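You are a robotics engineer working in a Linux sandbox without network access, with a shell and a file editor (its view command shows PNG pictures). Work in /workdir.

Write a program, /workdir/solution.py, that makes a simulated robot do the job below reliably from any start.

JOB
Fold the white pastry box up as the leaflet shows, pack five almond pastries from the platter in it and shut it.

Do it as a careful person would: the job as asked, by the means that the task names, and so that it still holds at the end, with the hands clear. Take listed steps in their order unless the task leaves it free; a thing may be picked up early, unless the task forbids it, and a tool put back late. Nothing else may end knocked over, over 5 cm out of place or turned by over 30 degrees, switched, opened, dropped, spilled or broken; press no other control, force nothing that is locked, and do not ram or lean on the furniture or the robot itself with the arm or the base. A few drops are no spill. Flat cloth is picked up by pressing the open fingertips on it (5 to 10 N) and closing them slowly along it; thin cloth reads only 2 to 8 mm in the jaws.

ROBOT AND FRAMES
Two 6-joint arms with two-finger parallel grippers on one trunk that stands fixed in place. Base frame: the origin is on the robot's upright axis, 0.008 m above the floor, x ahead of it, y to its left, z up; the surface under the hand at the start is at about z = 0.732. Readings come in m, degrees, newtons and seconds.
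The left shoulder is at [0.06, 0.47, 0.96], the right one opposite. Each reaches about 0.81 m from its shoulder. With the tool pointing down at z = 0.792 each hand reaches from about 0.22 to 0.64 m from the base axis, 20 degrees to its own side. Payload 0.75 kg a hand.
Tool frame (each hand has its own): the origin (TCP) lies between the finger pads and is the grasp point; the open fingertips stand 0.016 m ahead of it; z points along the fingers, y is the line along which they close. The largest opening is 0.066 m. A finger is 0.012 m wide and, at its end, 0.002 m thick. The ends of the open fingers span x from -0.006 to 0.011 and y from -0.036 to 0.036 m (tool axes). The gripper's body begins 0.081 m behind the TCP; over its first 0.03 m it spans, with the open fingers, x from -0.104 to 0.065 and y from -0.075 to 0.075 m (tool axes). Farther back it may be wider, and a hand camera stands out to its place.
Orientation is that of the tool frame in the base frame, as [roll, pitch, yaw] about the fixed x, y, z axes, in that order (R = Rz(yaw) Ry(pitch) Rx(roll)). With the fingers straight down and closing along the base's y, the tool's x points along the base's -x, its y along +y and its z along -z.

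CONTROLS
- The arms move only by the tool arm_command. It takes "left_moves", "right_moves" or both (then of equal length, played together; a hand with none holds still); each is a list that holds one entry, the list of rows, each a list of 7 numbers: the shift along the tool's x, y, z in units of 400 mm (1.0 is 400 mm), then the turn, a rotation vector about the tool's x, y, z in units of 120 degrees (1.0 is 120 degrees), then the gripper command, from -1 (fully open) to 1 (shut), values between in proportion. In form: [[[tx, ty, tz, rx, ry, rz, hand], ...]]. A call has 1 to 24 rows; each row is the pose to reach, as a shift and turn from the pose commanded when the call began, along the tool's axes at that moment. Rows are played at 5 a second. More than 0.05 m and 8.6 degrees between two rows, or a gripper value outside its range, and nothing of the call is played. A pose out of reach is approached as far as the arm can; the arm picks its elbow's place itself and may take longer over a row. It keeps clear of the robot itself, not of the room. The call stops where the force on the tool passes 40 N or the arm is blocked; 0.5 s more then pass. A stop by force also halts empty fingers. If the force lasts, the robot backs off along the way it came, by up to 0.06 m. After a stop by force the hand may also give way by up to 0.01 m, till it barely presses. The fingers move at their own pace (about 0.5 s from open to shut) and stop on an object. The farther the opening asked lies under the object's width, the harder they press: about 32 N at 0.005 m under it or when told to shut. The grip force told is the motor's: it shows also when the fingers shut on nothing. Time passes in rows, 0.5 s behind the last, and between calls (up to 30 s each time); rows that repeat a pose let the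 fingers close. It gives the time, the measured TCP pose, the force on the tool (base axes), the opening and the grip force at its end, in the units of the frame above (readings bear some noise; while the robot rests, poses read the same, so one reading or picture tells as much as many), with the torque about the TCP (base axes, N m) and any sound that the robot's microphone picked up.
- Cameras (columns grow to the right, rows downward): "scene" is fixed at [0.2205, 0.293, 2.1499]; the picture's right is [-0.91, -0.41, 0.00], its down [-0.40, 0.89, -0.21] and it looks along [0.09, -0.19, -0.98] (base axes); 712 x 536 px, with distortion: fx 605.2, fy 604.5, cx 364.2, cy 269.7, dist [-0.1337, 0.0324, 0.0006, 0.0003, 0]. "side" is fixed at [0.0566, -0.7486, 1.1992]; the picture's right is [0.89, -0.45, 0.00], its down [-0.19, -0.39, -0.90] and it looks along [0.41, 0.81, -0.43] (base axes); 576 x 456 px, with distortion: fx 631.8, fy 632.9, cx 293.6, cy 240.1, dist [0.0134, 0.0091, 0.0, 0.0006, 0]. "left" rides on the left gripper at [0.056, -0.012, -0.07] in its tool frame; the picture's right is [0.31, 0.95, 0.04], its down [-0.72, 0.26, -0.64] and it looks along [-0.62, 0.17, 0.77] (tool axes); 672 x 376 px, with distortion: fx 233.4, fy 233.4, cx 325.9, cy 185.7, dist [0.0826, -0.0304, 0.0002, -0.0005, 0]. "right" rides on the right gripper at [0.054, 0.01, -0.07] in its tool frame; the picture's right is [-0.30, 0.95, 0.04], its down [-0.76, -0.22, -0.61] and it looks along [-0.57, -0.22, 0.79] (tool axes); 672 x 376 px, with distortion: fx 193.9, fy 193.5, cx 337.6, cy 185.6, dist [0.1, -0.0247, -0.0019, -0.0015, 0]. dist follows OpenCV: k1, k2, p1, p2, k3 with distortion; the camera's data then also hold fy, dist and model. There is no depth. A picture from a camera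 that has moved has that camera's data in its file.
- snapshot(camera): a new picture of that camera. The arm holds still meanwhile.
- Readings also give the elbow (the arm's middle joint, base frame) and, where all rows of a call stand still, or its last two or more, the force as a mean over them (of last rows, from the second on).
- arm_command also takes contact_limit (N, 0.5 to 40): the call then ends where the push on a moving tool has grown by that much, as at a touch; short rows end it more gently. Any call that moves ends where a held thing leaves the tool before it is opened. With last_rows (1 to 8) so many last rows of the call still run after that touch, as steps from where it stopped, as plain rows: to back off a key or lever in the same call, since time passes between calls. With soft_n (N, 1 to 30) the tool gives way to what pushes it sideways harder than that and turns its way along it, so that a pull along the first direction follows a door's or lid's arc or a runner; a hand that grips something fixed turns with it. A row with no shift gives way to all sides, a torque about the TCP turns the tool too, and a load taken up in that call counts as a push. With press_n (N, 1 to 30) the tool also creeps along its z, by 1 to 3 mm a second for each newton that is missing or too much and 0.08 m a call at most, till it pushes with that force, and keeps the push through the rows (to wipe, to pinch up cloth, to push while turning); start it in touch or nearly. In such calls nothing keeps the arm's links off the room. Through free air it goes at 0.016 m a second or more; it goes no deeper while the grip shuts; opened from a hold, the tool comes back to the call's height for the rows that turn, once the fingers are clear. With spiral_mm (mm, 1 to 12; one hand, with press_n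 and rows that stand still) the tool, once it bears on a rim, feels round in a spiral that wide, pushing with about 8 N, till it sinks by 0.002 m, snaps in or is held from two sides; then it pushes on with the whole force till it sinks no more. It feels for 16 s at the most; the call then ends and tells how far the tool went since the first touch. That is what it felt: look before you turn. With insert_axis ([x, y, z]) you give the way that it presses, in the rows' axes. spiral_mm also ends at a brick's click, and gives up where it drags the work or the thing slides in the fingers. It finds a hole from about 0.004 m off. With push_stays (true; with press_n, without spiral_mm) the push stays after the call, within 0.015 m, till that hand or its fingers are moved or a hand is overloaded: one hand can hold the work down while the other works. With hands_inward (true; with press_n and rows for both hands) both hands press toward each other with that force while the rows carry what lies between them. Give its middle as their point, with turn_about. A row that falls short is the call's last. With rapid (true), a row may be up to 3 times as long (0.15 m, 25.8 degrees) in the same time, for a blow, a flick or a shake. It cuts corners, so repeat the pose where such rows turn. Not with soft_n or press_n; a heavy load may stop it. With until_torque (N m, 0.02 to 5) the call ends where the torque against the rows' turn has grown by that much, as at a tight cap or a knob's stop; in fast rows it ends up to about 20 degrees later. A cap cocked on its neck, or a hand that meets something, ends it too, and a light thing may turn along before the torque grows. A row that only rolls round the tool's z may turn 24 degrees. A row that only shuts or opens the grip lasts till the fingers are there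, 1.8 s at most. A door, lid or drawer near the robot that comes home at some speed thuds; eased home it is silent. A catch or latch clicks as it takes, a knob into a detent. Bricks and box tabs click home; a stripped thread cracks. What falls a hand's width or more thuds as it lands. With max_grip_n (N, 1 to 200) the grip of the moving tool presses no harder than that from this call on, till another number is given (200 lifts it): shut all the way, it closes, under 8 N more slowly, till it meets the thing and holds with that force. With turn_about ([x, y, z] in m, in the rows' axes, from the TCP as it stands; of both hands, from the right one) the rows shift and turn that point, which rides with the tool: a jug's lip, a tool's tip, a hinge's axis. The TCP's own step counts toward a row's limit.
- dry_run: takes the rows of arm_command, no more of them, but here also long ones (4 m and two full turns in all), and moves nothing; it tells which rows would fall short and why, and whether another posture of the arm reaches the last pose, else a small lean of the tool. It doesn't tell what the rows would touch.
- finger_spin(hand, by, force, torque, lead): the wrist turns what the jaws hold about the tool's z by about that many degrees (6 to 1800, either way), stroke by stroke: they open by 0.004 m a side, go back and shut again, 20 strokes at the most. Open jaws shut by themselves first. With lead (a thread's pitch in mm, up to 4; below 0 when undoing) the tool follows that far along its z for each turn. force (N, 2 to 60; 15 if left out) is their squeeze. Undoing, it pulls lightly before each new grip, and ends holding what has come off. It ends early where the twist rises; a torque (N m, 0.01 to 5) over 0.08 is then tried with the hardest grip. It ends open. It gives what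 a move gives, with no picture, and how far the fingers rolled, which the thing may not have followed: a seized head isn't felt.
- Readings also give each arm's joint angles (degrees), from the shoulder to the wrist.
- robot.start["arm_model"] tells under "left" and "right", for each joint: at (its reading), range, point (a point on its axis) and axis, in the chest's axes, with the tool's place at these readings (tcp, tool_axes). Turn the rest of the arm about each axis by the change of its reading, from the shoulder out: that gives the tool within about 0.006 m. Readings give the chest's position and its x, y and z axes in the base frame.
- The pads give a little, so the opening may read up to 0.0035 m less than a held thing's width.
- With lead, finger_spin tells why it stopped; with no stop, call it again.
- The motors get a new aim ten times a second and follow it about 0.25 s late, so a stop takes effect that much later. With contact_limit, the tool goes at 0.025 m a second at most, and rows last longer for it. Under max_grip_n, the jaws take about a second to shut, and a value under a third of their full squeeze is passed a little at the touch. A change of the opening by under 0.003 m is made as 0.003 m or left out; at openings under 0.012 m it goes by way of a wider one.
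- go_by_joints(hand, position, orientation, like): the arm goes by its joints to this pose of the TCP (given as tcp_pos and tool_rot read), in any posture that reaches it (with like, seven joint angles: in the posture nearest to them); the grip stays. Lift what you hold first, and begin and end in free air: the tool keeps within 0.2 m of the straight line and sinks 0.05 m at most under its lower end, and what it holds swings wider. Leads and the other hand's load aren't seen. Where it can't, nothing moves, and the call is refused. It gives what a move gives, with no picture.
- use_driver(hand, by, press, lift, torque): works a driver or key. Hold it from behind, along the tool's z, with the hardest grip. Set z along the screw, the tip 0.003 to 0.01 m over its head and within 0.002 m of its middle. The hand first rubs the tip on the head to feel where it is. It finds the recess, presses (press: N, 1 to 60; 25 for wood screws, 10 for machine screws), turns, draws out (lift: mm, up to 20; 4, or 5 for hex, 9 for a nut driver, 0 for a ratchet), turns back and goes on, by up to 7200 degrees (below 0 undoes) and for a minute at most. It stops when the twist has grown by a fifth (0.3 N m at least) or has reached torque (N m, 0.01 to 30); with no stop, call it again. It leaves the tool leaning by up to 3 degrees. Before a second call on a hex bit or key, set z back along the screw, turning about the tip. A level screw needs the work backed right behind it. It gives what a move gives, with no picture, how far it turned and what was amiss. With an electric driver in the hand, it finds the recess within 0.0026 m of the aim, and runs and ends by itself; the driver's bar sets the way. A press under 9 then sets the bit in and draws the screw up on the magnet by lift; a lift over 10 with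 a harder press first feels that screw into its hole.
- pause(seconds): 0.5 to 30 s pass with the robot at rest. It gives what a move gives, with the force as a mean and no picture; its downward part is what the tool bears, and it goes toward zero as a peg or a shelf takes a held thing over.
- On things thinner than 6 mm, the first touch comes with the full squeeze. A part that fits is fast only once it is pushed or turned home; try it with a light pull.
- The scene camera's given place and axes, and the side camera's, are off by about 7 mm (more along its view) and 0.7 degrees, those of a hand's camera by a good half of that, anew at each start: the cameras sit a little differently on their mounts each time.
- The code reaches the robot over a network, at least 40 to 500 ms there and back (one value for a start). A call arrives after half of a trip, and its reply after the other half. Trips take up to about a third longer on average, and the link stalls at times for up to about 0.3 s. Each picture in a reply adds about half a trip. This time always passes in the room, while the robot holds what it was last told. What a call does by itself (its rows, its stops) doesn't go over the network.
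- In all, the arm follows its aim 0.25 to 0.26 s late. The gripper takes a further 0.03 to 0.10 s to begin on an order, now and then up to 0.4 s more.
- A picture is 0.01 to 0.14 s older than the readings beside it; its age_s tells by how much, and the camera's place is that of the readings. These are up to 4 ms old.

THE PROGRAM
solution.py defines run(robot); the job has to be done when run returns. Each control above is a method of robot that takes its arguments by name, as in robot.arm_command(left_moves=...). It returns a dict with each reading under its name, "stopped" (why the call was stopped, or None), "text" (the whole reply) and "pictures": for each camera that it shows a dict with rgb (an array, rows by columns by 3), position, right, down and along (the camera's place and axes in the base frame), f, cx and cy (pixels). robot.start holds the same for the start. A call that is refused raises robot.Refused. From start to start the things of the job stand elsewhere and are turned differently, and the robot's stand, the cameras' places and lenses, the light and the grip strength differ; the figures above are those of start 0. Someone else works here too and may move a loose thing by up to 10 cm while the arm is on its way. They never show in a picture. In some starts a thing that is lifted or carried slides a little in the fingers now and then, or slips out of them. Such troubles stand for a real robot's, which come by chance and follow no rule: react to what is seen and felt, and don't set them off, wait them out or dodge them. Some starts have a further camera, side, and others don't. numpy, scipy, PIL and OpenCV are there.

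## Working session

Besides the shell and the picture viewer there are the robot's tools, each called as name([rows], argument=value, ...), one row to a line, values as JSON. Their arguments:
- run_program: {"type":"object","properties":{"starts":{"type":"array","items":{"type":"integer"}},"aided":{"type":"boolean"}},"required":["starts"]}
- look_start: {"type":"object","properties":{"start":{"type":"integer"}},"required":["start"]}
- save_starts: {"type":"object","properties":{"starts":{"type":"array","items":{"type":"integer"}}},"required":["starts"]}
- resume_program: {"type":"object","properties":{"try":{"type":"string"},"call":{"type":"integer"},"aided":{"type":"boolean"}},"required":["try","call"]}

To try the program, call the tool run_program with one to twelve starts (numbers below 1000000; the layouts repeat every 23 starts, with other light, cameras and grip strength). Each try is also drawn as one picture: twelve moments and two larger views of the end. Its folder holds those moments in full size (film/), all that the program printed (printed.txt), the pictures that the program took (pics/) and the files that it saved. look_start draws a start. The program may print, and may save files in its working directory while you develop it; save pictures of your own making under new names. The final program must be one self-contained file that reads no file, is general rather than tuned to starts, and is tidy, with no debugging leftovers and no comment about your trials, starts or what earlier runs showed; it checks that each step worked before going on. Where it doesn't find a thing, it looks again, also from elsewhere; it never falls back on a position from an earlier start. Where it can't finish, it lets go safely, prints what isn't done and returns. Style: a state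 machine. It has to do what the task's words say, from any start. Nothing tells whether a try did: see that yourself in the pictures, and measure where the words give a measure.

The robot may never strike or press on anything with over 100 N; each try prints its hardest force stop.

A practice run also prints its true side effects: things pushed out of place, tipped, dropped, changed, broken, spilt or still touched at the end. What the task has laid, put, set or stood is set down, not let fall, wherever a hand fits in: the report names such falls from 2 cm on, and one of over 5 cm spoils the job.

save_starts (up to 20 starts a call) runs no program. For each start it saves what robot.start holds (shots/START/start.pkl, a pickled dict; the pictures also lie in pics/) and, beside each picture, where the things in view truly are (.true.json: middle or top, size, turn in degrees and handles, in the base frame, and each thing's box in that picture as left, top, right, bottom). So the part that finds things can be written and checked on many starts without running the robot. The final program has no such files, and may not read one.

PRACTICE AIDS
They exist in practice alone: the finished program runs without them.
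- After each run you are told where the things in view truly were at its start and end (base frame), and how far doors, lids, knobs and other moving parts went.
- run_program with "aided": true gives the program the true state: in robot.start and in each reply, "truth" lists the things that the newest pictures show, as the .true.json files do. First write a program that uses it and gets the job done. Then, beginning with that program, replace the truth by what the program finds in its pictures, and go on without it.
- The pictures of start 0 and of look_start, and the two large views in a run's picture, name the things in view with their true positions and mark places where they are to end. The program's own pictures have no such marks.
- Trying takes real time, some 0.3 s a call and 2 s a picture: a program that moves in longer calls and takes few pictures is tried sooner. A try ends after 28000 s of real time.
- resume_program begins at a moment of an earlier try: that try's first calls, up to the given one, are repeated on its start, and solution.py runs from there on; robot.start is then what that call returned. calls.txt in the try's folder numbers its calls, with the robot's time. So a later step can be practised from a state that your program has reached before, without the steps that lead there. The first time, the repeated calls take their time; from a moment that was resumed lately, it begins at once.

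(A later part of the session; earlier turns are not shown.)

```bash
cd /workdir && cat src/base.py src/job.py src/dev.py exp/all.py exp/common.py exp/state.py; cat tools/mx.sh
```

```text
import collections
import contextlib
import enum
import itertools
import re

import numpy as np
import cv2
from scipy import ndimage, optimize
from scipy.spatial.transform import Rotation

HANDS = ("left", "right")
TIP = 0.016
OPEN = 0.066
UP = np.array([0.0, 0.0, 1.0])
DOWN = np.diag([-1.0, 1.0, -1.0])


def vec(*a):
    return np.array(a, float)


def unit(v):
    return v / np.linalg.norm(v)


def turn(axis, degrees):
    x, y, z = unit(np.asarray(axis, float))
    K, a = np.array([[0, -z, y], [z, 0, -x], [-y, x, 0]]), np.radians(degrees)[..., None, None]
    return np.eye(3) + np.sin(a) * K + (1 - np.cos(a)) * K @ K


def rotvec(R):
    return Rotation.from_matrix(R).as_rotvec(degrees=True)


def yaw_of(T):
    return np.degrees(np.arctan2(T[1, 0], T[0, 0]))


def frame(R=np.eye(3), p=(0, 0, 0)):
    T = np.zeros((*R.shape[:-2], 4, 4))
    T[..., :3, :3], T[..., :3, 3], T[..., 3, 3] = R, p, 1
    return T


def inv(T):
    return frame(T[:3, :3].T, -T[:3, :3].T @ T[:3, 3])


def apply(T, P):
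    return np.asarray(P, float) @ T[:3, :3].T + T[:3, 3]


def about(point, axis, degrees):
    R = turn(axis, degrees)
    return frame(R, np.asarray(point) - R @ np.asarray(point))


def shift(*p):
    return frame(p=np.ravel(p))


def blend(A, B, t):
    R = A[:3, :3] @ Rotation.from_rotvec(t * rotvec(A[:3, :3].T @ B[:3, :3]), degrees=True).as_matrix()
    return frame(R, (1 - t) * A[:3, 3] + t * B[:3, 3])


def tool_axes(z, y):
    z = unit(np.asarray(z, float))
    y = unit(y - z * np.dot(y, z))
    return np.column_stack([np.cross(y, z), y, z])


def sin(degrees):
    return np.sin(np.radians(degrees))


def cos(degrees):
    return np.cos(np.radians(degrees))


def motion(x):
    """A turn (rotation vector, degrees) and a shift (mm) as a frame."""
    return frame(Rotation.from_rotvec(x[:3], degrees=True).as_matrix(), np.asarray(x[3:]) / 1000)


def amounts(T):
    return np.r_[rotvec(T[:3, :3]), 1000 * T[:3, 3]]


class State(enum.Enum):
    """The steps of the job, each with the number of turns that it may take."""

    SURVEY = ("finding the flat box", 4)
    SIDES = ("folding the sides up", 45)
    EARS = ("folding the ears in", 24)
    FRONT = ("raising the front wall", 10)
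    CREASE = ("bending the inner wall", 10)
    LOCK = ("locking the inner wall", 24)
    WINGS = ("folding the wings and the flap", 20)
    LID = ("raising the lid", 16)
    PACK = ("packing the pastries", 24)
    SHUT = ("shutting the box", 14)
    DONE = ("", 1)


class Job(Packer):
    """The state machine. In each turn, a state does the next thing that the box is seen to lack, or hands on."""

    def __init__(self, robot):
        super().__init__(robot)
        self.state, self.turns, self.presses = State.SURVEY, collections.Counter(), 0

    def run(self):
        while self.state is not State.DONE and self.turns[self.state] < self.state.value[1] and self.turn():
            self.turns[self.state] += 1
        self.let_go(self.right, self.left)
        self.attempt(self.park, *self.arms)
        if self.state is not State.DONE:
            print("Not done:", ", ".join(state.value[0] for state in list(State)[list(State).index(self.state):-1]))

    def turn(self):
        """One turn of the present state, and a look at what came of it; tells whether the job can go on."""
        drags = self.drags
        following = self.attempt(getattr(self, "on_" + self.state.name.lower() + "_state"))
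        self.drags *= self.drags > drags
        self.state = following or self.state
        return following or self.state is State.SURVEY or any(self.attempt(look) for look in (self.watch, self.search, self.search))

    def attempt(self, action, *arguments):
        """The result of the action, or None if the box had to be moved first or something went wrong."""
        try:
            return action(*arguments)
        except Cramped as cramped:
            self.attempt(self.drag, *cramped.args)
        except Trouble as trouble:
            print(f"While {self.state.value[0]}: {trouble}")
            self.let_go(self.right, self.left)

    def on_survey_state(self):
        self.calibrate()
        return State.SIDES

    def on_sides_state(self):
        angles = self.box.angles
        sides = [side for side in ("near", "far") if angles[side + " side"] < (80 if self.strokes[side + " side"] < 2 else 74)
                 or not self.strokes[side + " side"]]
        for side in sorted(sides, key=lambda side: angles[side + " side"] + angles[side + " back ear"] < 10):
            wall, ear = side + " side", side + " back ear"
            try:
                if angles[wall] > 12:
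                    return self.press_over(wall) if angles[wall] > 60 else self.turn_up(wall, 139, 0 if angles[wall] < 45 else -12)
                return self.raise_by_ear(side) if angles[ear] > 10 else self.lift_ear(ear)
            except Stuck:
                continue
        if min(angles["near side"], angles["far side"]) < 74:
            raise Stuck("there is no room for the hand")
        return State.EARS

    def on_ears_state(self):
        for name in ("far back ear", "near back ear", "near front ear", "far front ear"):
            if self.box.angles[name] < 74:
                return self.twist_ear(name)
        return State.FRONT

    def on_front_state(self):
        return self.raise_front() if self.box.angles["front"] < 30 else State.CREASE

    def on_crease_state(self):
        return self.crease_front() if self.box.angles["rim"] + self.box.angles["inner"] < 42 else State.LOCK

    def on_lock_state(self):
        if not self.box.locked:
            self.heard, self.presses = "", 0
            return self.lock_front()
        if self.presses >= (1 if self.heard.count("click") >= 2 else 3):
            return State.WINGS
        self.seat_front()
        self.presses += 1

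    def on_wings_state(self):
        angles = self.box.angles
        strokes = [(name, *rest) for name, least, *rest in (("far wing", 45, 140, 3), ("near wing", 45, 140, 3), ("flap", 40, 98, 1))
                   if angles[name] < least]
        if strokes:
            return self.fold_lid(strokes)
        for name in ("near wing", "far wing"):
            if angles[name] < 87:
                return self.press_over(name)
        return State.LID

    def on_lid_state(self):
        if self.box.angles["back"] > 34:
            return State.PACK
        if self.box.angles["back"] > 12:
            return self.stand_lid()
        raising, shutting = self.plan_raising(), self.plan_shutting()
        for tasks in ([*self.plan_packing(), *raising, *shutting], [*raising, *shutting], raising):
            try:
                self.make_room(*tasks)
            except Stuck:
                continue
            return self.lift_lid()
        raise Stuck("there is no room for the hands")

    def on_pack_state(self):
        self.find_pastries()
        full = sum(map(self.packed, self.pastries)) == PASTRIES
        if full and not self.pulled.any():
            return State.SHUT
        if not full:
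            with contextlib.suppress(Stuck):
                self.make_room(*self.plan_packing())
        platter = self.things.pop()
        try:
            self.move_platter(-self.pulled) if full else self.pack_one()
        finally:
            self.things.append(platter)

    def on_shut_state(self):
        return self.shut_lid() if self.box.angles["back"] + self.box.angles["lid"] < 172 else State.DONE


def run(robot):
    Job(robot).run()


import pickle, json, time, traceback
np.set_printoptions(precision=4, suppress=True, linewidth=160)
_out = open('out.txt', 'w')
def P(*a): print(*a, file=_out, flush=True)
def I(x): return ','.join(str(int(round(v))) for v in x)
def mm(x): return (np.asarray(x) * 1000).round(1)

class Spy:
    def __init__(s, robot):
        s.r = robot; s.start = robot.start; s.Refused = robot.Refused; s.n = 0; s.T = {}; s.all = []; s.upd(robot.start)
    def upd(s, o):
        s.o = {**s.__dict__.get("o", {}), **o}; s.now = {}; s.all = o.get('truth') or []
        for t in s.all:
            if 'box' in t['name']: s.T[t['name'][17:]] = t; s.now[t['name'][17:]] = t
        for k, t in list(s.now.items()):
            side = k.split(' ')[0] + ' side'
            if k.endswith('ear') and side not in s.now and '' in s.T:
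                a = np.array(t['axis']); a = a * np.sign(a[2] + 1e-9); y = s.T['']['yaw']
                if a[2] > .1: s.T[side] = dict(now=float(np.degrees(np.arctan2(a[2], (a[0] * cos(y) + a[1] * sin(y)) * (1 if 'right' in k else -1)))))
    def __getattr__(s, name):
        def f(**kw):
            o = getattr(s.r, name)(**kw); s.n += 1; s.upd(o)
            extra = [l for l in o['text'].split('\n') if l and not l.startswith(('stops so', 'time_s', 'left_', 'right_', 'chest', 'left joints', 'right joints'))]
            if extra and name != 'snapshot': P('   !', s.n, *extra)
            return o
        return f
    def box(s):
        t = s.T['']; yaw = t['yaw']
        if 'left side' in s.now and 'right side' in s.now:
            d = np.array(s.now['right side']['pivot']) - s.now['left side']['pivot']; yaw = np.degrees(np.arctan2(d[1], d[0]))
        return frame(turn(UP, yaw), t['centre'])
    def angles(s):
        last = s.__dict__.setdefault('last', {}); new = {k: t['now'] for k, t in sorted(s.T.items()) if abs(t.get('now', 0) - last.get(k, 0)) > 1.4}; last.update(new)
        return ' '.join(f"{''.join(w[0] for w in k.split())}={a:.0f}" for k, a in new.items())
    def say(s, tag, B, *arms):
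        b = s.T.get(''); bs = f"B{I(s.box()[:3,3]*1000)} {b['yaw']:.0f}/{b['tilt']}" if b else ''
        P(f'{s.n:3d} {tag}', *[f"{a.name[0]}{I((inv(B)@a.tips)[:3,3]*1000)} e{I(B[:3,:3].T@(a.tips[:3,3]-a.aim[:3,3])*1000)} F{I(a.force)} g{a.gap*1000:.0f}/{a.grip:.0f}" for a in arms],
          bs * (bs != s.__dict__.get('bs')), s.angles()); s.bs = bs

def D6(x): return frame(Rotation.from_rotvec(x[:3], degrees=True).as_matrix(), np.array(x[3:]) / 1000)

NAMES = {'front wall': 'front', 'wall top': 'rim', 'inner wall': 'inner', 'back wall': 'back', 'lid': 'lid', 'lid flap': 'flap'}
for _a, _b in (('left', 'near'), ('right', 'far')):
    for _c, _d in (('side', 'side'), ('front ear', 'front ear'), ('back ear', 'back ear'), ('lid wing', 'wing')): NAMES[f'{_a} {_c}'] = f'{_b} {_d}'
def true_box(s, z=None):
    box = Box(s.box(), {NAMES[k]: t['now'] for k, t in s.T.items() if k in NAMES})
    A = [(apply(inv(box.pose), box.crease(NAMES[k])[:3, 3]), t['pivot']) for k, t in s.now.items() if k in NAMES] + [(np.zeros(3), s.T['']['centre'])]
    if len(A) > 3:
        a, b = (np.array([complex(*x[i][:2]) for x in A]) for i in (0, 1))
        r = ((b - b.mean()) * (a - a.mean()).conj()).sum(); r /= abs(r); c = b.mean() - r * a.mean()
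        box.pose = frame(turn(UP, np.degrees(np.angle(r))), (c.real, c.imag, box.pose[2, 3]))
    if z and s.T['']['centre'][2] > z + .006:
        a, b = (np.array([x[i] for x in A]) for i in (0, 1)); R = Rotation.align_vectors(b - b.mean(0), a - a.mean(0))[0].as_matrix()
        box.pose = frame(R, b.mean(0) - R @ a.mean(0))
    elif z: box.pose[2, 3] = z
    return box
def main(x): x.run()

print = lambda *a, **k: __builtins__['print'](*a, **(k or dict(file=_out, flush=True))) if isinstance(__builtins__, dict) else __builtins__.print(*a, **(k or dict(file=_out, flush=True)))
def logged(f):
    def g(x, *a, **k):
        P(f'{x.s.n:3d} t{x.s.o.get("time_s",0):.0f} >>', f.__name__, *[v if isinstance(v, str) else f'{I(v[:2,3]*1000)}/{rotvec(v[:3,:3])[2]:.0f}' for v in (a[:1] if f.__name__ != 'drag' else [a[2], a[1] or '']) if isinstance(v, str) or isinstance(v, np.ndarray) and v.ndim == 2]); x.last = f.__name__ + ' ' + (a[0] if a and isinstance(a[0], str) else '')
        return f(x, *a, **k)
    return g
def freeze(o): return ('obj', type(o).__name__, {k: freeze(v) for k, v in o.__dict__.items() if k != 'view' and (k == 'top' or getattr(v, 'size', 0) < 5000)}) if hasattr(o, '__dict__') else o
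def thaw(f):
    if not (isinstance(f, tuple) and len(f) == 3 and isinstance(f[0], str)): return f
    o = object.__new__(globals()[f[1]]); o.__dict__.update({k: thaw(v) for k, v in f[2].items()}); return o
class X(Job):
    def __init__(x, robot):
        x.s = Spy(robot); x.log = []; x.last = ''; x.views = []; x.bias = np.eye(4); x.misfit = 0; x.mock = 'Mock' in str(robot)
        if 'arm_model' not in robot.start or not all(c in robot.start.get('pictures', {}) for c in ('scene', *HANDS)):
            x.s.start = dict(robot.start); x.s.start['arm_model'] = MODEL
            x.s.start['pictures'] = {h: x.s.snapshot(camera=h)['pictures'][h] for h in ('scene', *HANDS)}
        if x.mock: Crust.__init__ = lambda *a: None; Crust.refit = lambda s, ps: (ps, [True] * 5)
        super().__init__(x.s); x.L = x.left; x.R = x.right
        if robot.start['time_s'] > 1: x.restore()
    def restore(x):
        import base64, zlib
        p = x.lenses['scene'].pose[:3, 3]; L = min(pickle.loads(zlib.decompress(base64.b64decode(STATES))), key=lambda L: 1e4 * np.abs(L['eye'] - p).max() + abs(L['time'] - x.s.r.start['time_s'])); e = L['entry']
        for k in ('origin', 'table', 'things', 'leaflet', 'platter', 'scene_mount', 'bias'): setattr(x, k, L[k])
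        x.windows = {h: cv2.resize(w.astype(np.float32), (672, 376)) for h, w in L['windows'].items()}
        for a, c in zip(x.arms, L['arms']): a.offset, a.mount, a.told_mount = c; a.assume(a.q)
        for k, c in L['palettes'].items(): x.palettes[k] = Palette.__new__(Palette); x.palettes[k].wood, x.palettes[k].card = c
        x.backdrop = thaw(L['backdrop']); x.backdrop.things = x.things; x.box = Box(*e['fit']); x.seen = dict(x.box.angles); x.state = State[e['state']] if e['state'] != 'SURVEY' else State.SIDES
        x.heard, x.presses, x.pastries = e['heard'], e['presses'], [Pastry(p) for p in e['pastries']]; x.strokes.update(e.get('strokes', {})); x.frozen = L['backdrop']; x.attempt(x.watch)
    def look(x, camera):
        if x.mock and x.things: return None
        v = super().look(camera); v.camera = camera; v.call = x.s.n; v.truth = x.s.all; x.views = (x.views + [v])[-4:]; return v
    def calibrate(x):
        if x.mock:
            x.park(*x.arms); x.find_blank(); x.J = about(x.box.pose[:3, 3], UP, x.s.r.J[2]) @ shift(*x.s.r.J[:2], 0); D = x.J @ true_box(x.s).pose @ inv(x.box.pose); x.box = Box(x.J @ true_box(x.s).pose); x.origin = x.box.pose; x.table = x.origin[2, 3] - HALF; x.things = [(u @ inv(D), a, b) for u, a, b in x.things]; x.leaflet = x.things[:-1]; x.platter = (D @ x.platter[0], x.platter[1]); x.backdrop.bears = lambda p, f=x.backdrop.bears: f(apply(inv(D), np.c_[p, [x.table] * len(p)])[:, :2])
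            w = np.zeros((376, 672), np.float32); w[5:150, 5:-5] = 1; w[150:-5, 300:400] = 1; x.windows = dict(left=w, right=w); return
        super().calibrate()
        if AIDED: x.bias = true_box(x.s).pose @ inv(x.box.pose); P('calib error', amounts(inv(true_box(x.s).pose) @ x.box.pose).round(1)[2:])
< truncated lines 324-377 >
...FmZzphQ3dh+Ab9LpmC3H5Y9ZV3VG62M789+Yna48mq2a2uLfSHFu+ieqtNG6xHgTuRT4aBQxfFXbIKzHJGoSi2xkOY8n8c3j7TSlCeueIBAIBHJnvYp5nlmfXoVNK7t5VkTnbdrWK7DpoEknbNq/h+Nu2nfcKZt2rDpsUkTvc9ikp+0cF9i0adSGHaHrhG7Ia1MEoDCGlU2rVFuXCBZx2Eu2Mwn4ymdTTH1Z1ZpNmx5iTLK93iO/bNj0ENGs5pFkw6pVsn2Tnha5vJc4YdIzb7b1Rc7YtGfUGZP5bFoZLYBNm446YzKfTasLnTFpCc93pVMm7fRAp0za6S1OmXTCT7sm7awO9G8d9apBStuheyKE5SAQCOQeErlyOG7TxYYdXeqsr7dn01G7Ni6wsWCLtijaphjbAmWctClcxhmb9so4YdN+GUdtirmtYzbFoYi1aZUpYFNM0MCXJ+SnCJu8WUIm7Ucitk2KsZnPgg2TFqli/LS+hfAvEWzazGdUyGa+S2ybdMKmXTfzGXW9Tdt1Z5EmwqSwTZ5UMTaFAkYb9yscm7bXJedN2rQpYNJZmwUxaSNcLphJ+79qddwkr1EyLE8wBsTJNQqDQUE/X/elTjDwROnkWQ/yjFBT4TNCU0MDt22tGlrpwrl2rd6d0872uREjUfJIerfQt4p1CY3+p2MofYJCGWe7dNLPZUK79j7Ybvv87+zY7TwqNLRXrZBQr4hWrN0k26Wn//xOaPAPx9sNMJjs2L24vl3otvOdQ3FWS8ZugtFHro+1cQTKjz4s0rDms5uPRqZnYI+B1Wt+EjkNVZnRZHGXMsdQaosnC9Anp/D4aVG3bnU6gPZ4H5vxYNwuG0dPzKcy1uuVs2v6pqN3buqODG1xBy9Xf9v4CbqMf1xQsWzXI6tR+VLdi/97JhedvvZnv9YbDqH/Le3bNbjXbnTgRtCJJO+puGGnX49Eb4jF/XtHHg+/ehnvrHvS/3z9LDR2Za+yKRW3OHmEyOzfX1Feac8809Gxj/fUOPf+Hdw7bWfVEVGX8Zg7xVI0n65BQzI2LOhxNhdtquKV27zeYbTesGHyqtG7UIuT5Xv7TJuGZ/tcDA9IN6C/n67rXv/hZfzDiXMrle9noZAvhlx8f5c4//gOYbHt8WmdrVVrh59D/W6v3XL11H6U3jKh2jeP0lCrDzb/uW/5GlQ3vrRHwFOP1DOjG44Z++ETG4efzLwToiv3LtvjCE4u7yu7UeoWRn/vr7g3+Rr+vMHxDE3uWjStZkY1/G8uenyn24k+RozH7wxK2BBzCP/8dHnJjL+/Q/j06TvnO/+Krs6u/Zd823X8q89PsYOb3kILSpR+ui7i1wK3R7/MBT+0//oILjf7TJM7gbfw08TGSQMI/ypc6/zr7KFr0LlKny+J+DsXJfzl/deu2Rj3GRyo7zn9EG5Ydu2Ecxe/QRM/nru4ZNKv6HD7xFOG7dexfkPV8JuNbqG47HtbDM82i2wPhdFXoTXoh9HHeKLkGo0pfKUXMeEY5AaFyejTtW1oGPGmkccbTMbAWN0QRUQc8Vk/LIhIHazSRpuMvga9PGow8T4oQREvfHKpxOxyG8+9vIveOxCV3kk7lDtptHHP/14urnCaTcdsOTY/5tO+h/4dvd7mMTtHDlpS82mMRqfTm2RsDpGg12kNprC+Rm+9KpZ891VptQo9+cknksRTBilrhAY0Jg8Uxn8WQh+19NaoopmMw+T5N2MNJsMnRiOPY3K8yRuM6czkFNMq5PqgeFW0gsn+sN+M3Q869mSyS1HZlDNBxCfy9iWpJNIHKoW+6o8Hwf1mjPsyj9FElXYQkx1MGl3FGg2IyXtLKvcRm1syJv8dA2OsbziAuCT42ZeWFi3u94AyyVhMmETUTIxK+Khdu9D7N34nWjinVYeb9ceO4Vpu4KMqx89VPs2mY7Ycm9++wmVDk00u6wnKO1wfUGaF9VVmE/9yiH+5NBd1MA4zza38h05cMJ/Q2feZxId0InUA0si0svIJT9sqXxB2X9IZEWRtLmJqU+1NbAPo9K/I9O3MBWp/Lp2q3gq9mPQSRHp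YX3Ugl52ncdRluHQyuV/pXuZm8VUSLUoM2bep91ZBURpV1OC69JvJ6E+Ma91gZsth0VHDPC26EPGDRXdjs5gfiIXXoIpVmGQh838na2mB0T9OT0wKhE2ipPcgYlDIUPLehSuudX+k/MLtDpoGUFOjSmH38PVSZv5j5jnO24NP0ha23HCSTUdL882To3b1qbq7+482e/+4MMOiiaecpTP7t8SGf0s+21AmpMsZzr8l+fxrvzH6xe3ty236l+N/u8HicwX3b8fwjhOia1zHwT++00x+8Rbn397wL7+u/tF1VJtOR2w5Nn9ssxtrh8TNs9k7XOVfXGC7qoe2LUQN8TfZL56Z62/ZV2feO1XhPJuO2HJs/u3qQferTF35yutvS/kSqzsQ7ffiFB7csNU0zl7xZYGj6jw+xaZjthybvzYs8n6tajtd4h+x8xiiUiRSYyVYOTF8uZeQx9UffjQmpNccVPW7uB3fDc/BqQlVuve7cAYFrS7d/LPRv6BG/ov+fPz8Ln7yW1hS2rX/4YuygytyYqaiM/1SjhxrtQmNGjGyfmj81/hZ61rbW1w6g3vKNdEvR+TgeVlXqkwPeyrKY+bvXny0cmKKM5ZJVKoMiiBmNxSpG2oy+kWReykFSSRDpx6ffz/txkAZWrcuoFGt28NkKDMpZ6ZSn6ww+sSrhjOlDk0LnT3W7wMZ2q+hPsmQcpZhu3rUE4XRe5g80STD92gXyJlVQ+xQPIzFY3Q6Q4RBFxcxnLaRyV6aObHa1m5ZExUJhJvqEcQyYCwp18TqtNGMlyb1SE/qz3dk6HTxT+J+PF1chnaQb598TVxMm1GoR7Nltp54/u+W9stkaCnhddDeRTI0d/rnl1pH91WoxxJlONfU48gFyUM9nr2Q8UOGbrWd2jxs3yoLh8rnr7UglZZaV4zeBFG+mlvfoNIPO4ccNIOZfTv47uQ6XoGdZWg34RmxnuRzSUQNUPdoO1WGlg+/IttQboQzNZDaK8ThGrDp0Bm6qAwt01J3ccahkJ4udOjkWL+aGQ0qy9CSyPBjf69+5pxDjvcRmw5db9m7TGT4cRn+fmO9Uj19KhJW7lIfHXEoItWGQ3QxwqFO2wY0QyMtHKpo1WkTiUApiOywZudOnaW6pAwvIbtV8/+ToduEjxVmJRATHRk3xZORUoJeS7z7yIeqqHmP668yZGJ6ITvlEFfFqYboDKa8xrm+wRn31uqIaSKkVxA9TRSLVyYYInRxCi11ZUjPMfQNOLtmrOpWWOSfcVjEAma49PnUdk6GifF4YFPL3uZmM/or5dpoDbXnoYoef4tykagHrtcwjSRXryRvy9SCehVjnPXM/AExtaJQr2EdOErPnTK8mOw11baam0m9ju5nMZTU65krhMArW4HTzGSr8rUoV+ksND+IQGOaQayNsssCC9KHqmonQaio1SYIN244kI1UGRulMunGttVwjvFyDXebnFUqLWF5v1xH7ugPi+KtxN9jqQXEjHuUBiDWDytcXg7Ofbbf8XFYG83fbkbxHEFWHNQxLN6hd6ECuSEYLcPchMbXeOfogWlZiloXe9hqPDQhX5txzWkBnUFMpUv/3EVYJZuuW3aBRl01/sbTqKLp8NGMnMbOHIfZDUAWvVjnQU4jQReuJPZQ7AYri/Q2dbxdZHQ9+MHuGf0+JHDI9+CHFshpVC/9QoaOMB0X3WF3GDRyr5bix6cNZO53KxYTLFmtSbncfoa/ldm5FZFeE647MbfytPJRct2rss7y3q6cW+munW+MXixHtYUMrV1xrft/R87anVvZMYoFxqi10fxjdL7dtlMYiNA9LnyFYDSyr9bV/8s4moomVVrm3T0pHX18e/7WiaNyUf2My0k7v0lB7zYsq8GR2WhZnVl9gr7JwKV7fBs2afEE9J92a8+rHtPRxMXd7vXtfgE9TfHa+NgzCz3f1W7ok6jjOGzCkBK/l7vnhtHIU76N3XMR0chLERs7Ty/LaMTLi9rYeXsJ7jSfuiAa4XyzjkbyuCSiBgSiEdE1wEUjDtSATYcEohHRDnHRiCscEohGHHDI8T5i0yGBaES8Q2w0YuUQbzTy1F40wjlXpKKRp+KiEQ7ORdFILS+LhSbYy3408hHbOgLRSF0vyxWznpfgivnUfjRi3aLW0QgviNDunAMRiEYYECYacQ7EMhqxBrGORhp7iYpGXMBrHY3QvGw0IoZXMBrhcAWiEV4OoWjE3AFtRyNMuxnFc4iIRjgagWjEovGEohF+aIFohIMWiEYcH3V2oxEOWSAasUAWikaEkXmiEQ5ZIBqhkdlopADI5mjEPMHajkYskIWiEZFzK08rC0QjrphbLaMRjlcgGuGfawSiEQ5EIBphQObbbTsqGkkKXykYjfz22Y77FTrfxeeb91ywaO9afLSz5+e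+tw+ir+5elX/81jE0tlUHn+Q9u9HJcoseqTWXUfDL5Wp96SwUYQpNHqw6gLdPxAur1dmDg+6V9tqqzEJVTh979/zCS3juXV+f9m4ZjYzw4vs1M9twQs9G2DJCv2bOE42Mozd244V3mpRDBX02wt6C59mIVTQiXANCz0bE1oD52Yj4GrDpkNCzEbEOmZ+NuMAhoWcj4h1yvI/YdEjo2Yhoh7hnI/kd4n824mXv2YjVtqsoRCMUlohnIyycq56NWC40q0REI2tERCPr8qyY64VXTArczrMR24GD+fd3fCCCzwpERCPr8kQjzoHkeTZidU+eZyPiohEX8PI8G8kTjYjhFX42YjtwEG43wWcjIqKRdXmiETEcYp6NsDcWejYiLhrhhxZ6NiIiGnF81Nl/NsJFBALPRsRFI8LIfM9GREQj6/JEIwVAtng2wk2wAs9GxEUjIudWnlYWejbigrk1z7MR24GDnblV6NmIiGhkXZ5oRACEiEYU5F47zu4Bxyn1x3f+1HgDXWvhq//llxO4o9eQmZoON1CpAynd1v/0B4q/d/Jx0ohruJfuj7SK797CDU4sX/5esTT08HGZsz1SvkOVWv91YMXpc+i/AUcyAvtexVcP/1UFT7iJyxb/DC8vc7fAB+Dube4ccjR7Lx55+f3ff0m6i/bUOpN5t81G1LTKju7tGh9HN+Rd/7x4KQs9QV1kH9fbjk7mHB/RdtlF1OR//5bC47bjsv/33/fvLM9Aw8uP9prxYBea+aWy+3WPbJyqrdFl8/0ckQfgfOIVxFZkpNAx5L+V/ygfKB8qHyufKJ/TR4jVXkTYSh0aVvuRL+QxYXVx8sXiYLC6NPlCHgVWv028JBj9YlXx1KFs6mRwyezygSf2TWO+MtibjNCEqmvWP93Dfn55F72/5IfSpv/Gcnhvx96qfSrgNKpHp2O2HJufE5Z9sOOgDTa/IHl4AU5rc7sBZTa3w1PmcGumMlddnQBX/qN+n3x7qP6AfHvCrUXKF9zYVb40D2PvPM94/fM8NSyR52EoVctNuVpuTtYyecQ6Rq+IV1LjI9vqOL8yS5ljebI6/+F7y6PV+Q/+W5zBzmOCP1lhfRQ7gDQVrSc25kZvXaSauLIdm0CG7r5RSrneYFJX9SamGO9wOZ3qE6eL5/vDM3PfYNtIuA3NbSm2nENfnu2tITb6ts9rU0f25/+G6Ka7iekv2o1SEDtBGYqjV1Qlz+9Y2K9SZk+ZsqdJNwXeuFy93l3q3gmTTcpg5Yd0jG5lIny1Z9gV+jtwEyy+A1c5lO8bcKcmeIqrHRAIBAKBQCAQCAQCgUAgEAgEAoFAIBAIBAKBQCAQCAQCgUAgEAgEAoFAIBAIBAKBQCAQqPBUgP+Es0jINf/fqHTl6v9ZVWoS9T+9FmVS8YBFE9UZviJFWjDAIkDqIkDporocUGqkrw5QIqivA7AwSV8rX2GQFhLg6yMtbEBWbg/Iye0BWbk9ICu3B+Tk9oC03B7Q00HGwnbWKbk9oCOEhe2qkwJAAJS4ABAAJS535wNAAJS6ABAAJS4AfFMAC9tPpwWAAChxASAASlwA+IYAFrabzgsAAVDiAkAAlLgA8M0ALGwvCyAABECJCwABUOICwCIO6O58AAiAUhcAAqDEBYBvBGBhO1kAQQMCoMQFgAAocQHgGwFY2E4WQNCAAChxASAASlwA+EYAFraTBRA0IABKXAAIgBIXAL4RgIXtZEHk7oDQQwFQ4gJAAJS4ALCI87k9IPRQAJS4ABAAJS4AfCMAC9vJAggaEAAlLgAEQIkLAAFQ4nJ3QHfnA0AAlLoAEAAlLgAs4oDi+NwesLC9LIAAEAAlLgAEQIkLAIs4oDg+AJSu3J0PAAFQ6gJAAJS2xPEBoHQFgG8GYGF7WQABIABKXO4OKI4PAKUrAARAiQsAizgfAAKgxCWODwClKwAEQIkLAN8MwML2sgByd0DooQAocQEgAEpcAPhmABa2l84LGhAAJS4ABECJCwABUOJyd0B35wNAAJS6ABAAJS4ALOKAIvkAULJydz4ABECpCwABUOJyd0CRfAAoWQEgAEpcAAiAEpe7A4rlA0CpCgABUOICQACUuNwdUDQfAEpUAAiAEhcAAqDEBYBFHFA8HwBKUwAIgBIXAAKgxOXugA7wAaAkBYAAKHEBIABKXO4O6AhfkSR0DLAIEjoIWPQIHQUscoiOAxYxRGcAixSks4BFBrIggEUCsqCAkod0BaCUIV3FJ1lGVwJKEtLVgJKDfBWAkoJ8VYCSgXyVgJKAfNWAhc74GgALF/I1ARYa5GvkKxzI1w342iELA/C1QhYW4GtjLETA1wNZyICk3B6QlNsDknJ7QI9XwVjYRDxye0BSbg9Iyu0BSbk9ICm3B/QoEGNhuy5ebg9Iyt35KLk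9ICm3ByTl9oAeohgL28WCy+0BSbk7HyW3ByTl9oCk3J2PkrvzUXJ3PhAIBAKBQCAQCAQCgUAgEAgEAoFAIBAIBAKBQCAQSJxmV+5PfzAZTJEJk00JI03BRm/FMIVJ6asMCPOYaFIWn2z6whQc5hnmTfxQ2ugV08I0dQqd5q18u0uXLp1fEqJewjwIK1NDK+Rmpbas0XktavFod/SagZvQqn1hzae29Qwhb2L00+lVg1Ranhv4hPlMMqnDvT08poaOma32T/v35V2E6l7csiJnMGI9Ri/GfZbT+RxqRadjthybP2PVxHEt1hxE1qyk7iHN4Mejr67LtJFvLkf56muQR2qIughS1ggNqPfxwj/mLclEpkmEv0Y/g1KlHRRv6m8KtkPS4MJHm3u9zEbbeuHDisbf4e7zmifWCzyPFzXc/dv6jcdwtYypdUpcmom++fnB3NQXZpLLyo7Fv/un+fbwMldHVi9xHt3Z2O3Os2aj8KDT9RoO88hBqbOKzR0+IheLIeFtTcbBClzVPlngGWFazzlg98ImlI6j4WP2jWnofwmxP5MXTrbXwG89Lzvh1vUraEXuqsPDJt/h7prRKTNgzx+/YyYds+XY/IqDD9ats/KyzQauU6Lczzg9s+DV8jL0SU5W6h+45fBnF1eiFPxklHq7YdZQLPZCxFyI6AvnMdWiMPprFPIYjcJA9B11HHGJ3Ogfp5EbDAq9g3XGMW7RK2fmJF3i6jJ/nV1OQs0GbDtoo064OhM1KKxd9OLQy+RHJy+YZDKWiI9SaBURsboErcEe4+lHI1OPEsOgWpevGjZfMQM1vT303NqvRqJpg/qu31jXgFqcXDYuNW0G/uT6kpvxRLmuBzxK7rkzGc30iKqcdmY8are4SYNi3yfhhzNbhofUnIIr7Equ2pqYIOQDygSlXftO3MD3iVTJ48VOUexUxBnZOu37Be3/j5u68k9RHv7KOYGfRNhsDY/6a5aF7vtCnKf+iSpttC4x3kTO3D4aRQxfBTcI6zGJmrwjG1lM3kN5Ju92mtIehf2VISAQCCRK9GToOktmuc4S2CxYEzloU9TNHHRTFIKD5KLqxSmbdqw62ECimtBZmw7/GZm44g7ZFM0lWEakA9Y+8JdxgImPq2BE/DbtVIAYk6Lr3wGTYucHsRUkbDPPpQ6Z5DqKkFExdcPnqNAAdNSkp7mgy2168EHyJts3mX+2s2tThEmrGZTHqNM2BRx11KQY+ILatFOf4kzmgc9v0QU2+U16OmxS+E8KX4VNygr9e0a9apDSZuCuXkv+vgEicxAIBBLUK/1qvFdh04WmBZYuF9sUbZi/mN1V0Z5DrrVpu4yzNoXKOGfTThlnbNor47hNB4uIsOnwbe1fILJ6xNsUXT3ibFrlCdu0/5ssvjxhk9YNmc+mTZNCo4LPOfNHXgCHbFoQ2zDJQyLeKK/JPKkusZk3Vcgkv1Ge8DxfcQdsssZs+ynKptWlFqadq07rS62vt0zNXxUOGLV9N3Embdq0bdKp31/bMemszYKZ5B+Er8BmQU1aW6CORBkD4uQahcGgoB+w+1IHGQQORzW1dzgq0MurUuiJbX+0Ky0f1872URJMHTEInD03OnThhB6hj+Z0DaXPUqiXEzmC1yy4GBAaE7mm3Ucfx9i/wUDT56G1n7QJvVk7hL3Bz/ZusO5R1dDGab+2S4gVQbB93KDQJmM7hJZq/BlzgwSjj1wfa+PklB93lqRh8YWtWnTJvoqixzxU+X6xH/WR/zj44ORtKFt2r3XHj17gLfuryk6eSMdn+qd9u1n9j43DKXlObNzZ8VPtbY3SUdoP+5pOq3gLz7x2qcaU5tdw0uCcjl8dXYvK/1Ztepejuei9x6rnX406gJ6t/aD7T+oDqM2amgF+b0Xj5uVntJmn+x5H1G3eRV7zOp7fyejZ8uwtFLUgIOmb3r86eeYoj4vGgaN6eVdKR4N0cdfGfX4Llxpuehj36CoOzi1XM3PkGtQ9sOSDaum5qE79Es9VHxxAAyJXVhm0+AAq07N7w0XjknDNPpXKn52+FI+e+2fNW7ev4VEzSyX38buNxniO/2/8vi2iXOQ7u2XRMBdjNrzfYsUj9PyzNc8/7JKBcms1ONSsfxruuHP2u133lkxd2vq3yd+MuoX9SqiurjtaNlUE9e6EVsP8wtPwqZDLv6kXZ+KHd2M/bvHiGq50ueOmFpPWIn1WykT1+Vx0co334QvzduMd5f7u96j3Idxol0f4ohXjUduezxK+XbgRPasVXXbcOzfwxR+3lv/+QSaq8sPAx583E0dtx8WnKy/9NrVfGv5qiDF4hSkTF1Nc+NLkdx3P26G8HNJzDUpfsXz/vQu56MdevaKv1NmDV7+c2yX6/F84JE3dd4V+CmpTpm6Dr0v/gkKT65V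rXuEGfmmoHHHqv0w0pkJmSpdDm0Q2jEJ5ljroEyXXaEzhHbyIGckgNyhMRp+ubUPDiDeNPN5gMgbG6oYoIuKIz/phQUTqYJU22mT0NejlUYOJ90EJini7x5t0Xuk37s7JRsWPXD12A1/gHNz9Y6rMK/IUKkanozimHJufHfzBvI2Dl1kBvaR016ETmNScG6PR6fQmGZtDJOh1WoMprK/RW6+KJd99VVqtQk9+8okkCekDm9RpxJT2IfSBTW+NKprJoO1UZDJ8YjTyOCZnPqmK4UxOMa1Crg+KV0WzR0DvB/ebsfudXkx2KSqbciaI+ETeviSVRPpApdBXNSX92PNlHqOJKu0gJnvG7gfB/XSs0YCYvLesQ9zxQUBPJrdkTP47BsZY37AeeU3HnpYWLe5HZgYvYnITJhE1E6Oyeypv8Kik2rLp2WjvxPTURjfNnWHQpg6qrXGn2HTElmPzM582bdo8c6mrOoO6io+HB9cT1FWJn8L6qqvRb9XptyDijSaNIVXrM5pUXZNLpy4OqcmkB3PplE+oE5Nel0uvTVUZ00LqhvRtGnHZ1M4hmWlfdTMunbqqDXtZSy79EdmLEpgGUH9Cm/uUy55F9ocGbHY7Lp1MnrHbot18lUSTE8P6beq9VVCURhU1uC79ZjL6E2NfN5jZt1j05DBPiz5G/GDRH9ks5gdioTaoYhUmWcic+/TI84/TExMHYZMo6T2IGDUylHxjYNupzf9PPYl315CnDw3om+BT4+hVtOr+3IWJ125bnV5l0hFbjs2/UKtRwLoqfxba6dUAah5VKcQc9g5gJktm8uR8/mmZV3zdlJPcZOmfb1JdtWfndmPXZJvjRJ/97Z7YirecZMzjYovwFTdP+GTit+IvN1ze6iZ3y82/7ChWd9Y5xKQjthybfzHl2369tx632QwZq7x7TarqEhfvLLmbU83/Ej7Q8nji1WdZ3C2zf8rtmnLkHGLSEVuOzW+UWTm02D8zX4eLF+8MqXYnNguVu/Q8qNGIy9wtKy7ttmDJ6BNsOmLLccaX/N5mcarc5vH111CLidcq/zGz5hmbtZj6uFTzjhNWuKQWFUbfISpFIjV0gtVbCcfCP/Oy4/eJTaG+42OXo/2afd93wrk44lh4s2BjOsre0CKyofdqZHjnfqVHj+7iK19eGFin2Qr8or18m+fK+qhmU//YS++koA5Z77UbdmgS+vDa5D6GKem4e+ahF2X35eJj+/t/PbqyZ4gYvwl3qX2WVk5MgMYyiUqVQRHE7KcidUNNRj8iEDToFSSXDJ2iVpoYGV6q1CcH7V0kQ5lb2i/9M3W8wugTrxrOlDo0LXT2WL8PZAQY9UmGlLMM29WjniiM3sPkicQ825p2gZx3NcQGx8NYPEanM0QYdHERw2kbmRvKDb8i20B82PfT3e831lOQf7GjXk8sEsaSck2sThvNeEnEcUQidc0J8opyI7jbydCtoL0LV1zroVD/wpb5jdr5LJChpVkTq23tli1Dc6d/fql1dF+FOoVcckM+oV1TbyKXKw/1ZvZCxg/C5vi3tHOnd7VwqHz+WgtSaalVx+hNEDE119OnAuGVDC+h1xEzmNm3g+9OruMV2FmGdidTfrMuMbUlogbOpVHWZXgm2z6O10Dq52McrgGbDp2hby/DK0m0Ttucc8jxJrHp0MmxfjUzGlSW4WS2HZxwqKsLHTo36vH599NuyPDxTGq0EBc3qnV76IkXjnRaeZANh46cJfsUYZMekhYOVbPqtOTfVAQRwQO9LTJ7uO/Appa9y0TK0C/s3bP6BT/YPaOfwuivlGujNdSGgSq6v/gncT+eLk4UJRGe3yeKkhVSqqdCbvQlQ7V4MjhL0GuJdx/5UBU1XcrwsRmUQRm6Sl3+CeEv+Ra3nJhV41RDdAba+j5qCKllaBMxuh+fryFDd8i7/LuFmFe0OnJe6XmWqihjsXhlgiFCF6fQUleG9KS7NLehtqiHilb1kEiEnEHkwLXoxiRu8EMZ3p5Djqz3ZOi2jJygOirU50kjDJM6g7kAZzNTEb5wiNRh853Vl1ijZ8meWGmJDO/4l5xEd1kYvUK1as9s6lr1VeYKIYzq/M1pDqEspkmyNcOPy/Ae+u/YzN1VfYYqQw8Uagr5Q4Z3sa3O9ks5PzPrlPkDumfFzLY03kug/7Az0dwzWWZ6hRHFXNmKmcYlG9CC11zPZE/0qWjB64rGY42yKyEL0ofqik6CUHF+fpAzZF9vv4zohdTw+5C/4XhKMTe00XCieK2t5uusX16mpyAxvJX4Oyu1Zppx05huhDczc7a9dmPdRywQD4e10fztZhQ/6IKsOKjzbbyjLoO8yVs6GU4xULMXf+Nd6FtlXUCj2jJMO/UWUYpOET/qsPWouxRGLUzEoscsxwUZdTYWDu5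XM2bkI9QWrpwMJREEtW4P40dOI5bhsH2rZMi8Z3F0ouFB/ovcbQxoJsNDub1gPuQQ8f2V+7NVM9slZmuLD5Kr98B2RD86TS1+Fsv2HralT1Kr2tcyNIneBbHLdmQQ7YPVss1uftmRm6AwEL6QT0TC29uLKnJ/aPBsdcY59ChsxY6FX55E5X6vMX2ZdxZqNWzXxxs2rUCd6yaU2rXpFmr809mQ9meu4ZTlc24d/GsXPlQ78dzn1cegCx1PZgV9cxHdu/HFHM1vN9GwAdfr//vdZfy2cmu30/XuiYqGilZUUceXZ4NWz9d+VNGALSOwQWvkaxlVNPalWroJeyH/jpFyqIBRBeebdVRBu2QZVQjXgEBUIboGuKjCgRqw6ZBAVOGAQ443iU2HBKIK8Q51daFDAlGF+E4rD7LhEG9UQTlkN6rgPHTbqIKqB6GowtyNbUcVfXwtFr6vfO1v1PqzRgWiighfy6hioK/gwkdh2I8qzNOk7aiip6+oqIKX2XqxN0cVHLNAVMEwM/sbMczCUUU963q2iipc0XhWUQUDwkQVzoFYRhXmXmg7qrBoOKGownlegaiC5mWjCjG8glEFhysQVfBzCEQV/W0bzd9uRvGDTkRUwdEIRBUWjScUVYgcddh61AlEFY6POrtRBYcsEFVYIAtFFc4jC0QVDHKI+P5qjio4NoGoglu2BaIKetlmowqrZZs/qiCPQYV3sBdVrFychX71zEHyL7aXG+ZzAp9Ym7luffAxPLn4ifWqJ6dRwH+lnx9scxjrvMeu77IpB0dv/eBy7YPH0P8avVuq66d/4qQeH2m/+v0UTu10+HzO7oN4TWbD+W0/zsHNPMsPOBzkjlHFar4N2loRUcV6ERu0n/NEFcl0S/8ivGNc7YKogvPNOqr42SqqEK4BgahCdA1wUYUDNWDTIYGowgGHHG8Smw4JRBXiHerqQocEogrxnVYeZMMh3qhitaiogvPQbaOK1faiCnM3th1VnLZc+M6K2KidFxFVZOSJKi4KL3yrxUUV5mnSdlRxQlxUwctsvdibowqOWSCqyMizvxHDLBxVrLWuZ6uowhWNZxVVZOSJKpwDsYwqzL3QdlRh0XBCUYXzvAJRRUaeqEIMr2BUweEKRBX8HAJRxXnbRvO3m1H8oBMRVXA0AlGFReMJRRUiRx22HnUCUYXjo85uVMEhC0QVFshCUYXzyAJRRUaeqEIMsjmq4NgEogpu2RaIKn7OE1VYLdt8UYWC3C3HiTlH+OinVvJ5P11HD8eOjIqpeR3vzW3SbVzyedRk+7N/hh7ZgVrEj9+1K+QW3jA5s0T5GtfwuFYbPh68IQ3tTvfqltV6CN44p+k7v7bZihrHayr9lXoJ117boVmLxVn4ysXGVf8OyHXF8bL3pp2UHdu7D4+c0bHuI91dHFujzdNuvuvRnNatv51c/TR60OBM8sabVzA+v//xqWe70ZVjX+Qur3AHGfQpF/G8vXh1lyfpZW7dxj6NB2694rMDjb3c6mUn7VX8YcTmJlOic0QeL/OJVxA7hJHijwara5Av5GFgdW3yhTz+q65DvpAHftUNyBeLI77qpuQLeahX3YJ8IY/xqtuQLxYHd9VtyRfyqK66PfGSYPSLVcVTp6qpk7spXZPr3O8zg/nmYG8yJrNTt0cerY26+kM2yr6RVLXJIvMx0VmtVxv7fnEKZdHpiC3H5je/1rny8w+tj1uzdVbw49bmVbFansMY1fM87aYquhtX0T24iu7FVrR5lm6Y51FrozxPIZvRP9FbQqruuUFO1b/5OqoZYrhmUJHNQJ6RjtEr4pXkgLM86Ez5bnV+n+KjQCzPS+c/c5//jH+esuaT1ZbJigR1ZW/SWeYctboK8ZPRWxepJq5oRxiK1hNbVTKG941SyvUGk7qDH1kgXE6n+sTp4vn+6CxPl2GbTrhpzU0stpxDX5jtrSH28IJnrBdQcdBviG62m5j+ut0oBbFLkqG4yPBjf69+pu5g80/QmK9YZo+Cskc+c8/uXDZ94EPEfI25uh9RTN2fqmUyCrCyFb7aM+wK/ZW4CXa/Endqgp3v8QGBQCAQCAQCgUAgEAgEAoFAIBAIBAKBQCAQCAQCgUAgEAgEAoFAIBAIBAKBQCAQ6E2V4H9T6AZy4j89LFIS938wFl1sp/mKCrarAaWG/Xr4ChG6EAGt5faAPHJ7wHxye0Babg/oCGFhu+qk3B5QPGFhO+qsAPBNASxsP50WAAKgxAWAAChxASAASlwACIASFwACoMQFgEUcUCwfAEpV7s4HgAAodQEgAEpcAAiAEhcAAqDEBYAAKHEBIABKXO7OB4AAKHUBYBEHFMkHgJIVAAKgxAWAAChxASAASlwACIASl7vzASAASl0ACIASl7sDiuQDQMkKAAFQ4gJAAJS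4ABAAJS535wNAAJS6ABAAJS4ABECJy90BRfIBoGQFgAAocQEgAEpcAFjE+QAQAKUuAARAiQsAAVDiAsAiDiiSDwAlKwAEQIkLAN8QwMJ203kBIABKXAAIgBIXAAKgxAWAAChxuTugSD4AlKwAEAAlLgAs4nwACIBSFwACoMQFgAAocQEgAEpcAAiA0pZIPgCUrACwiPMBIABKXQAIgBIXAAKgxAWAAChxASAASlwAWMQBRfIBoGTl7nwACIBSFwACoMQFgAAocQEgAEpcAAiAEhcAAqC05e58AAiAUhcAAqDEBYAAKHEBIABKXAAIgBIXAAKgxAWARZzP7QGhhwKgxAWAAChxASAASlwACIASFwACoMQFgG8GYGF7WQABIABKW+L4AFC6AkAAlLgAEAAlLgAEQIkLAAFQ4gLANwOwsL0sgAAQACUudwcUxweA0hUAAqDEBYAAKHEBIABKXAAIgBIXAAKgxAWAAChxAWARBxTJB4CSFQACoMQFgAAocQEgAEpcAAiAEhcAAqDEBYBFnVA0YBElFM9XRAkdASySjA4CFj1IJwCLFqbTgEUFs4CA0qd0BaCkMV0HKFFMVwNKjvMVAUqH9nUAFiZ0YfHxyu0B+eTufLxydz5euTsfCAQCgUAgEAgEAoFAIBAIBAKBQCAQqHA1uzjzwWQwRSZMNiUo6v8/13/rWQ=='
#!/bin/bash
/workdir/tools/mk.sh src/base.py src/kin.py src/view.py src/arm.py src/box.py src/room.py src/see.py src/track.py src/crust.py src/watch.py src/fold.py src/pack.py src/job.py src/dev.py exp/model.py exp/common.py "$@"
```

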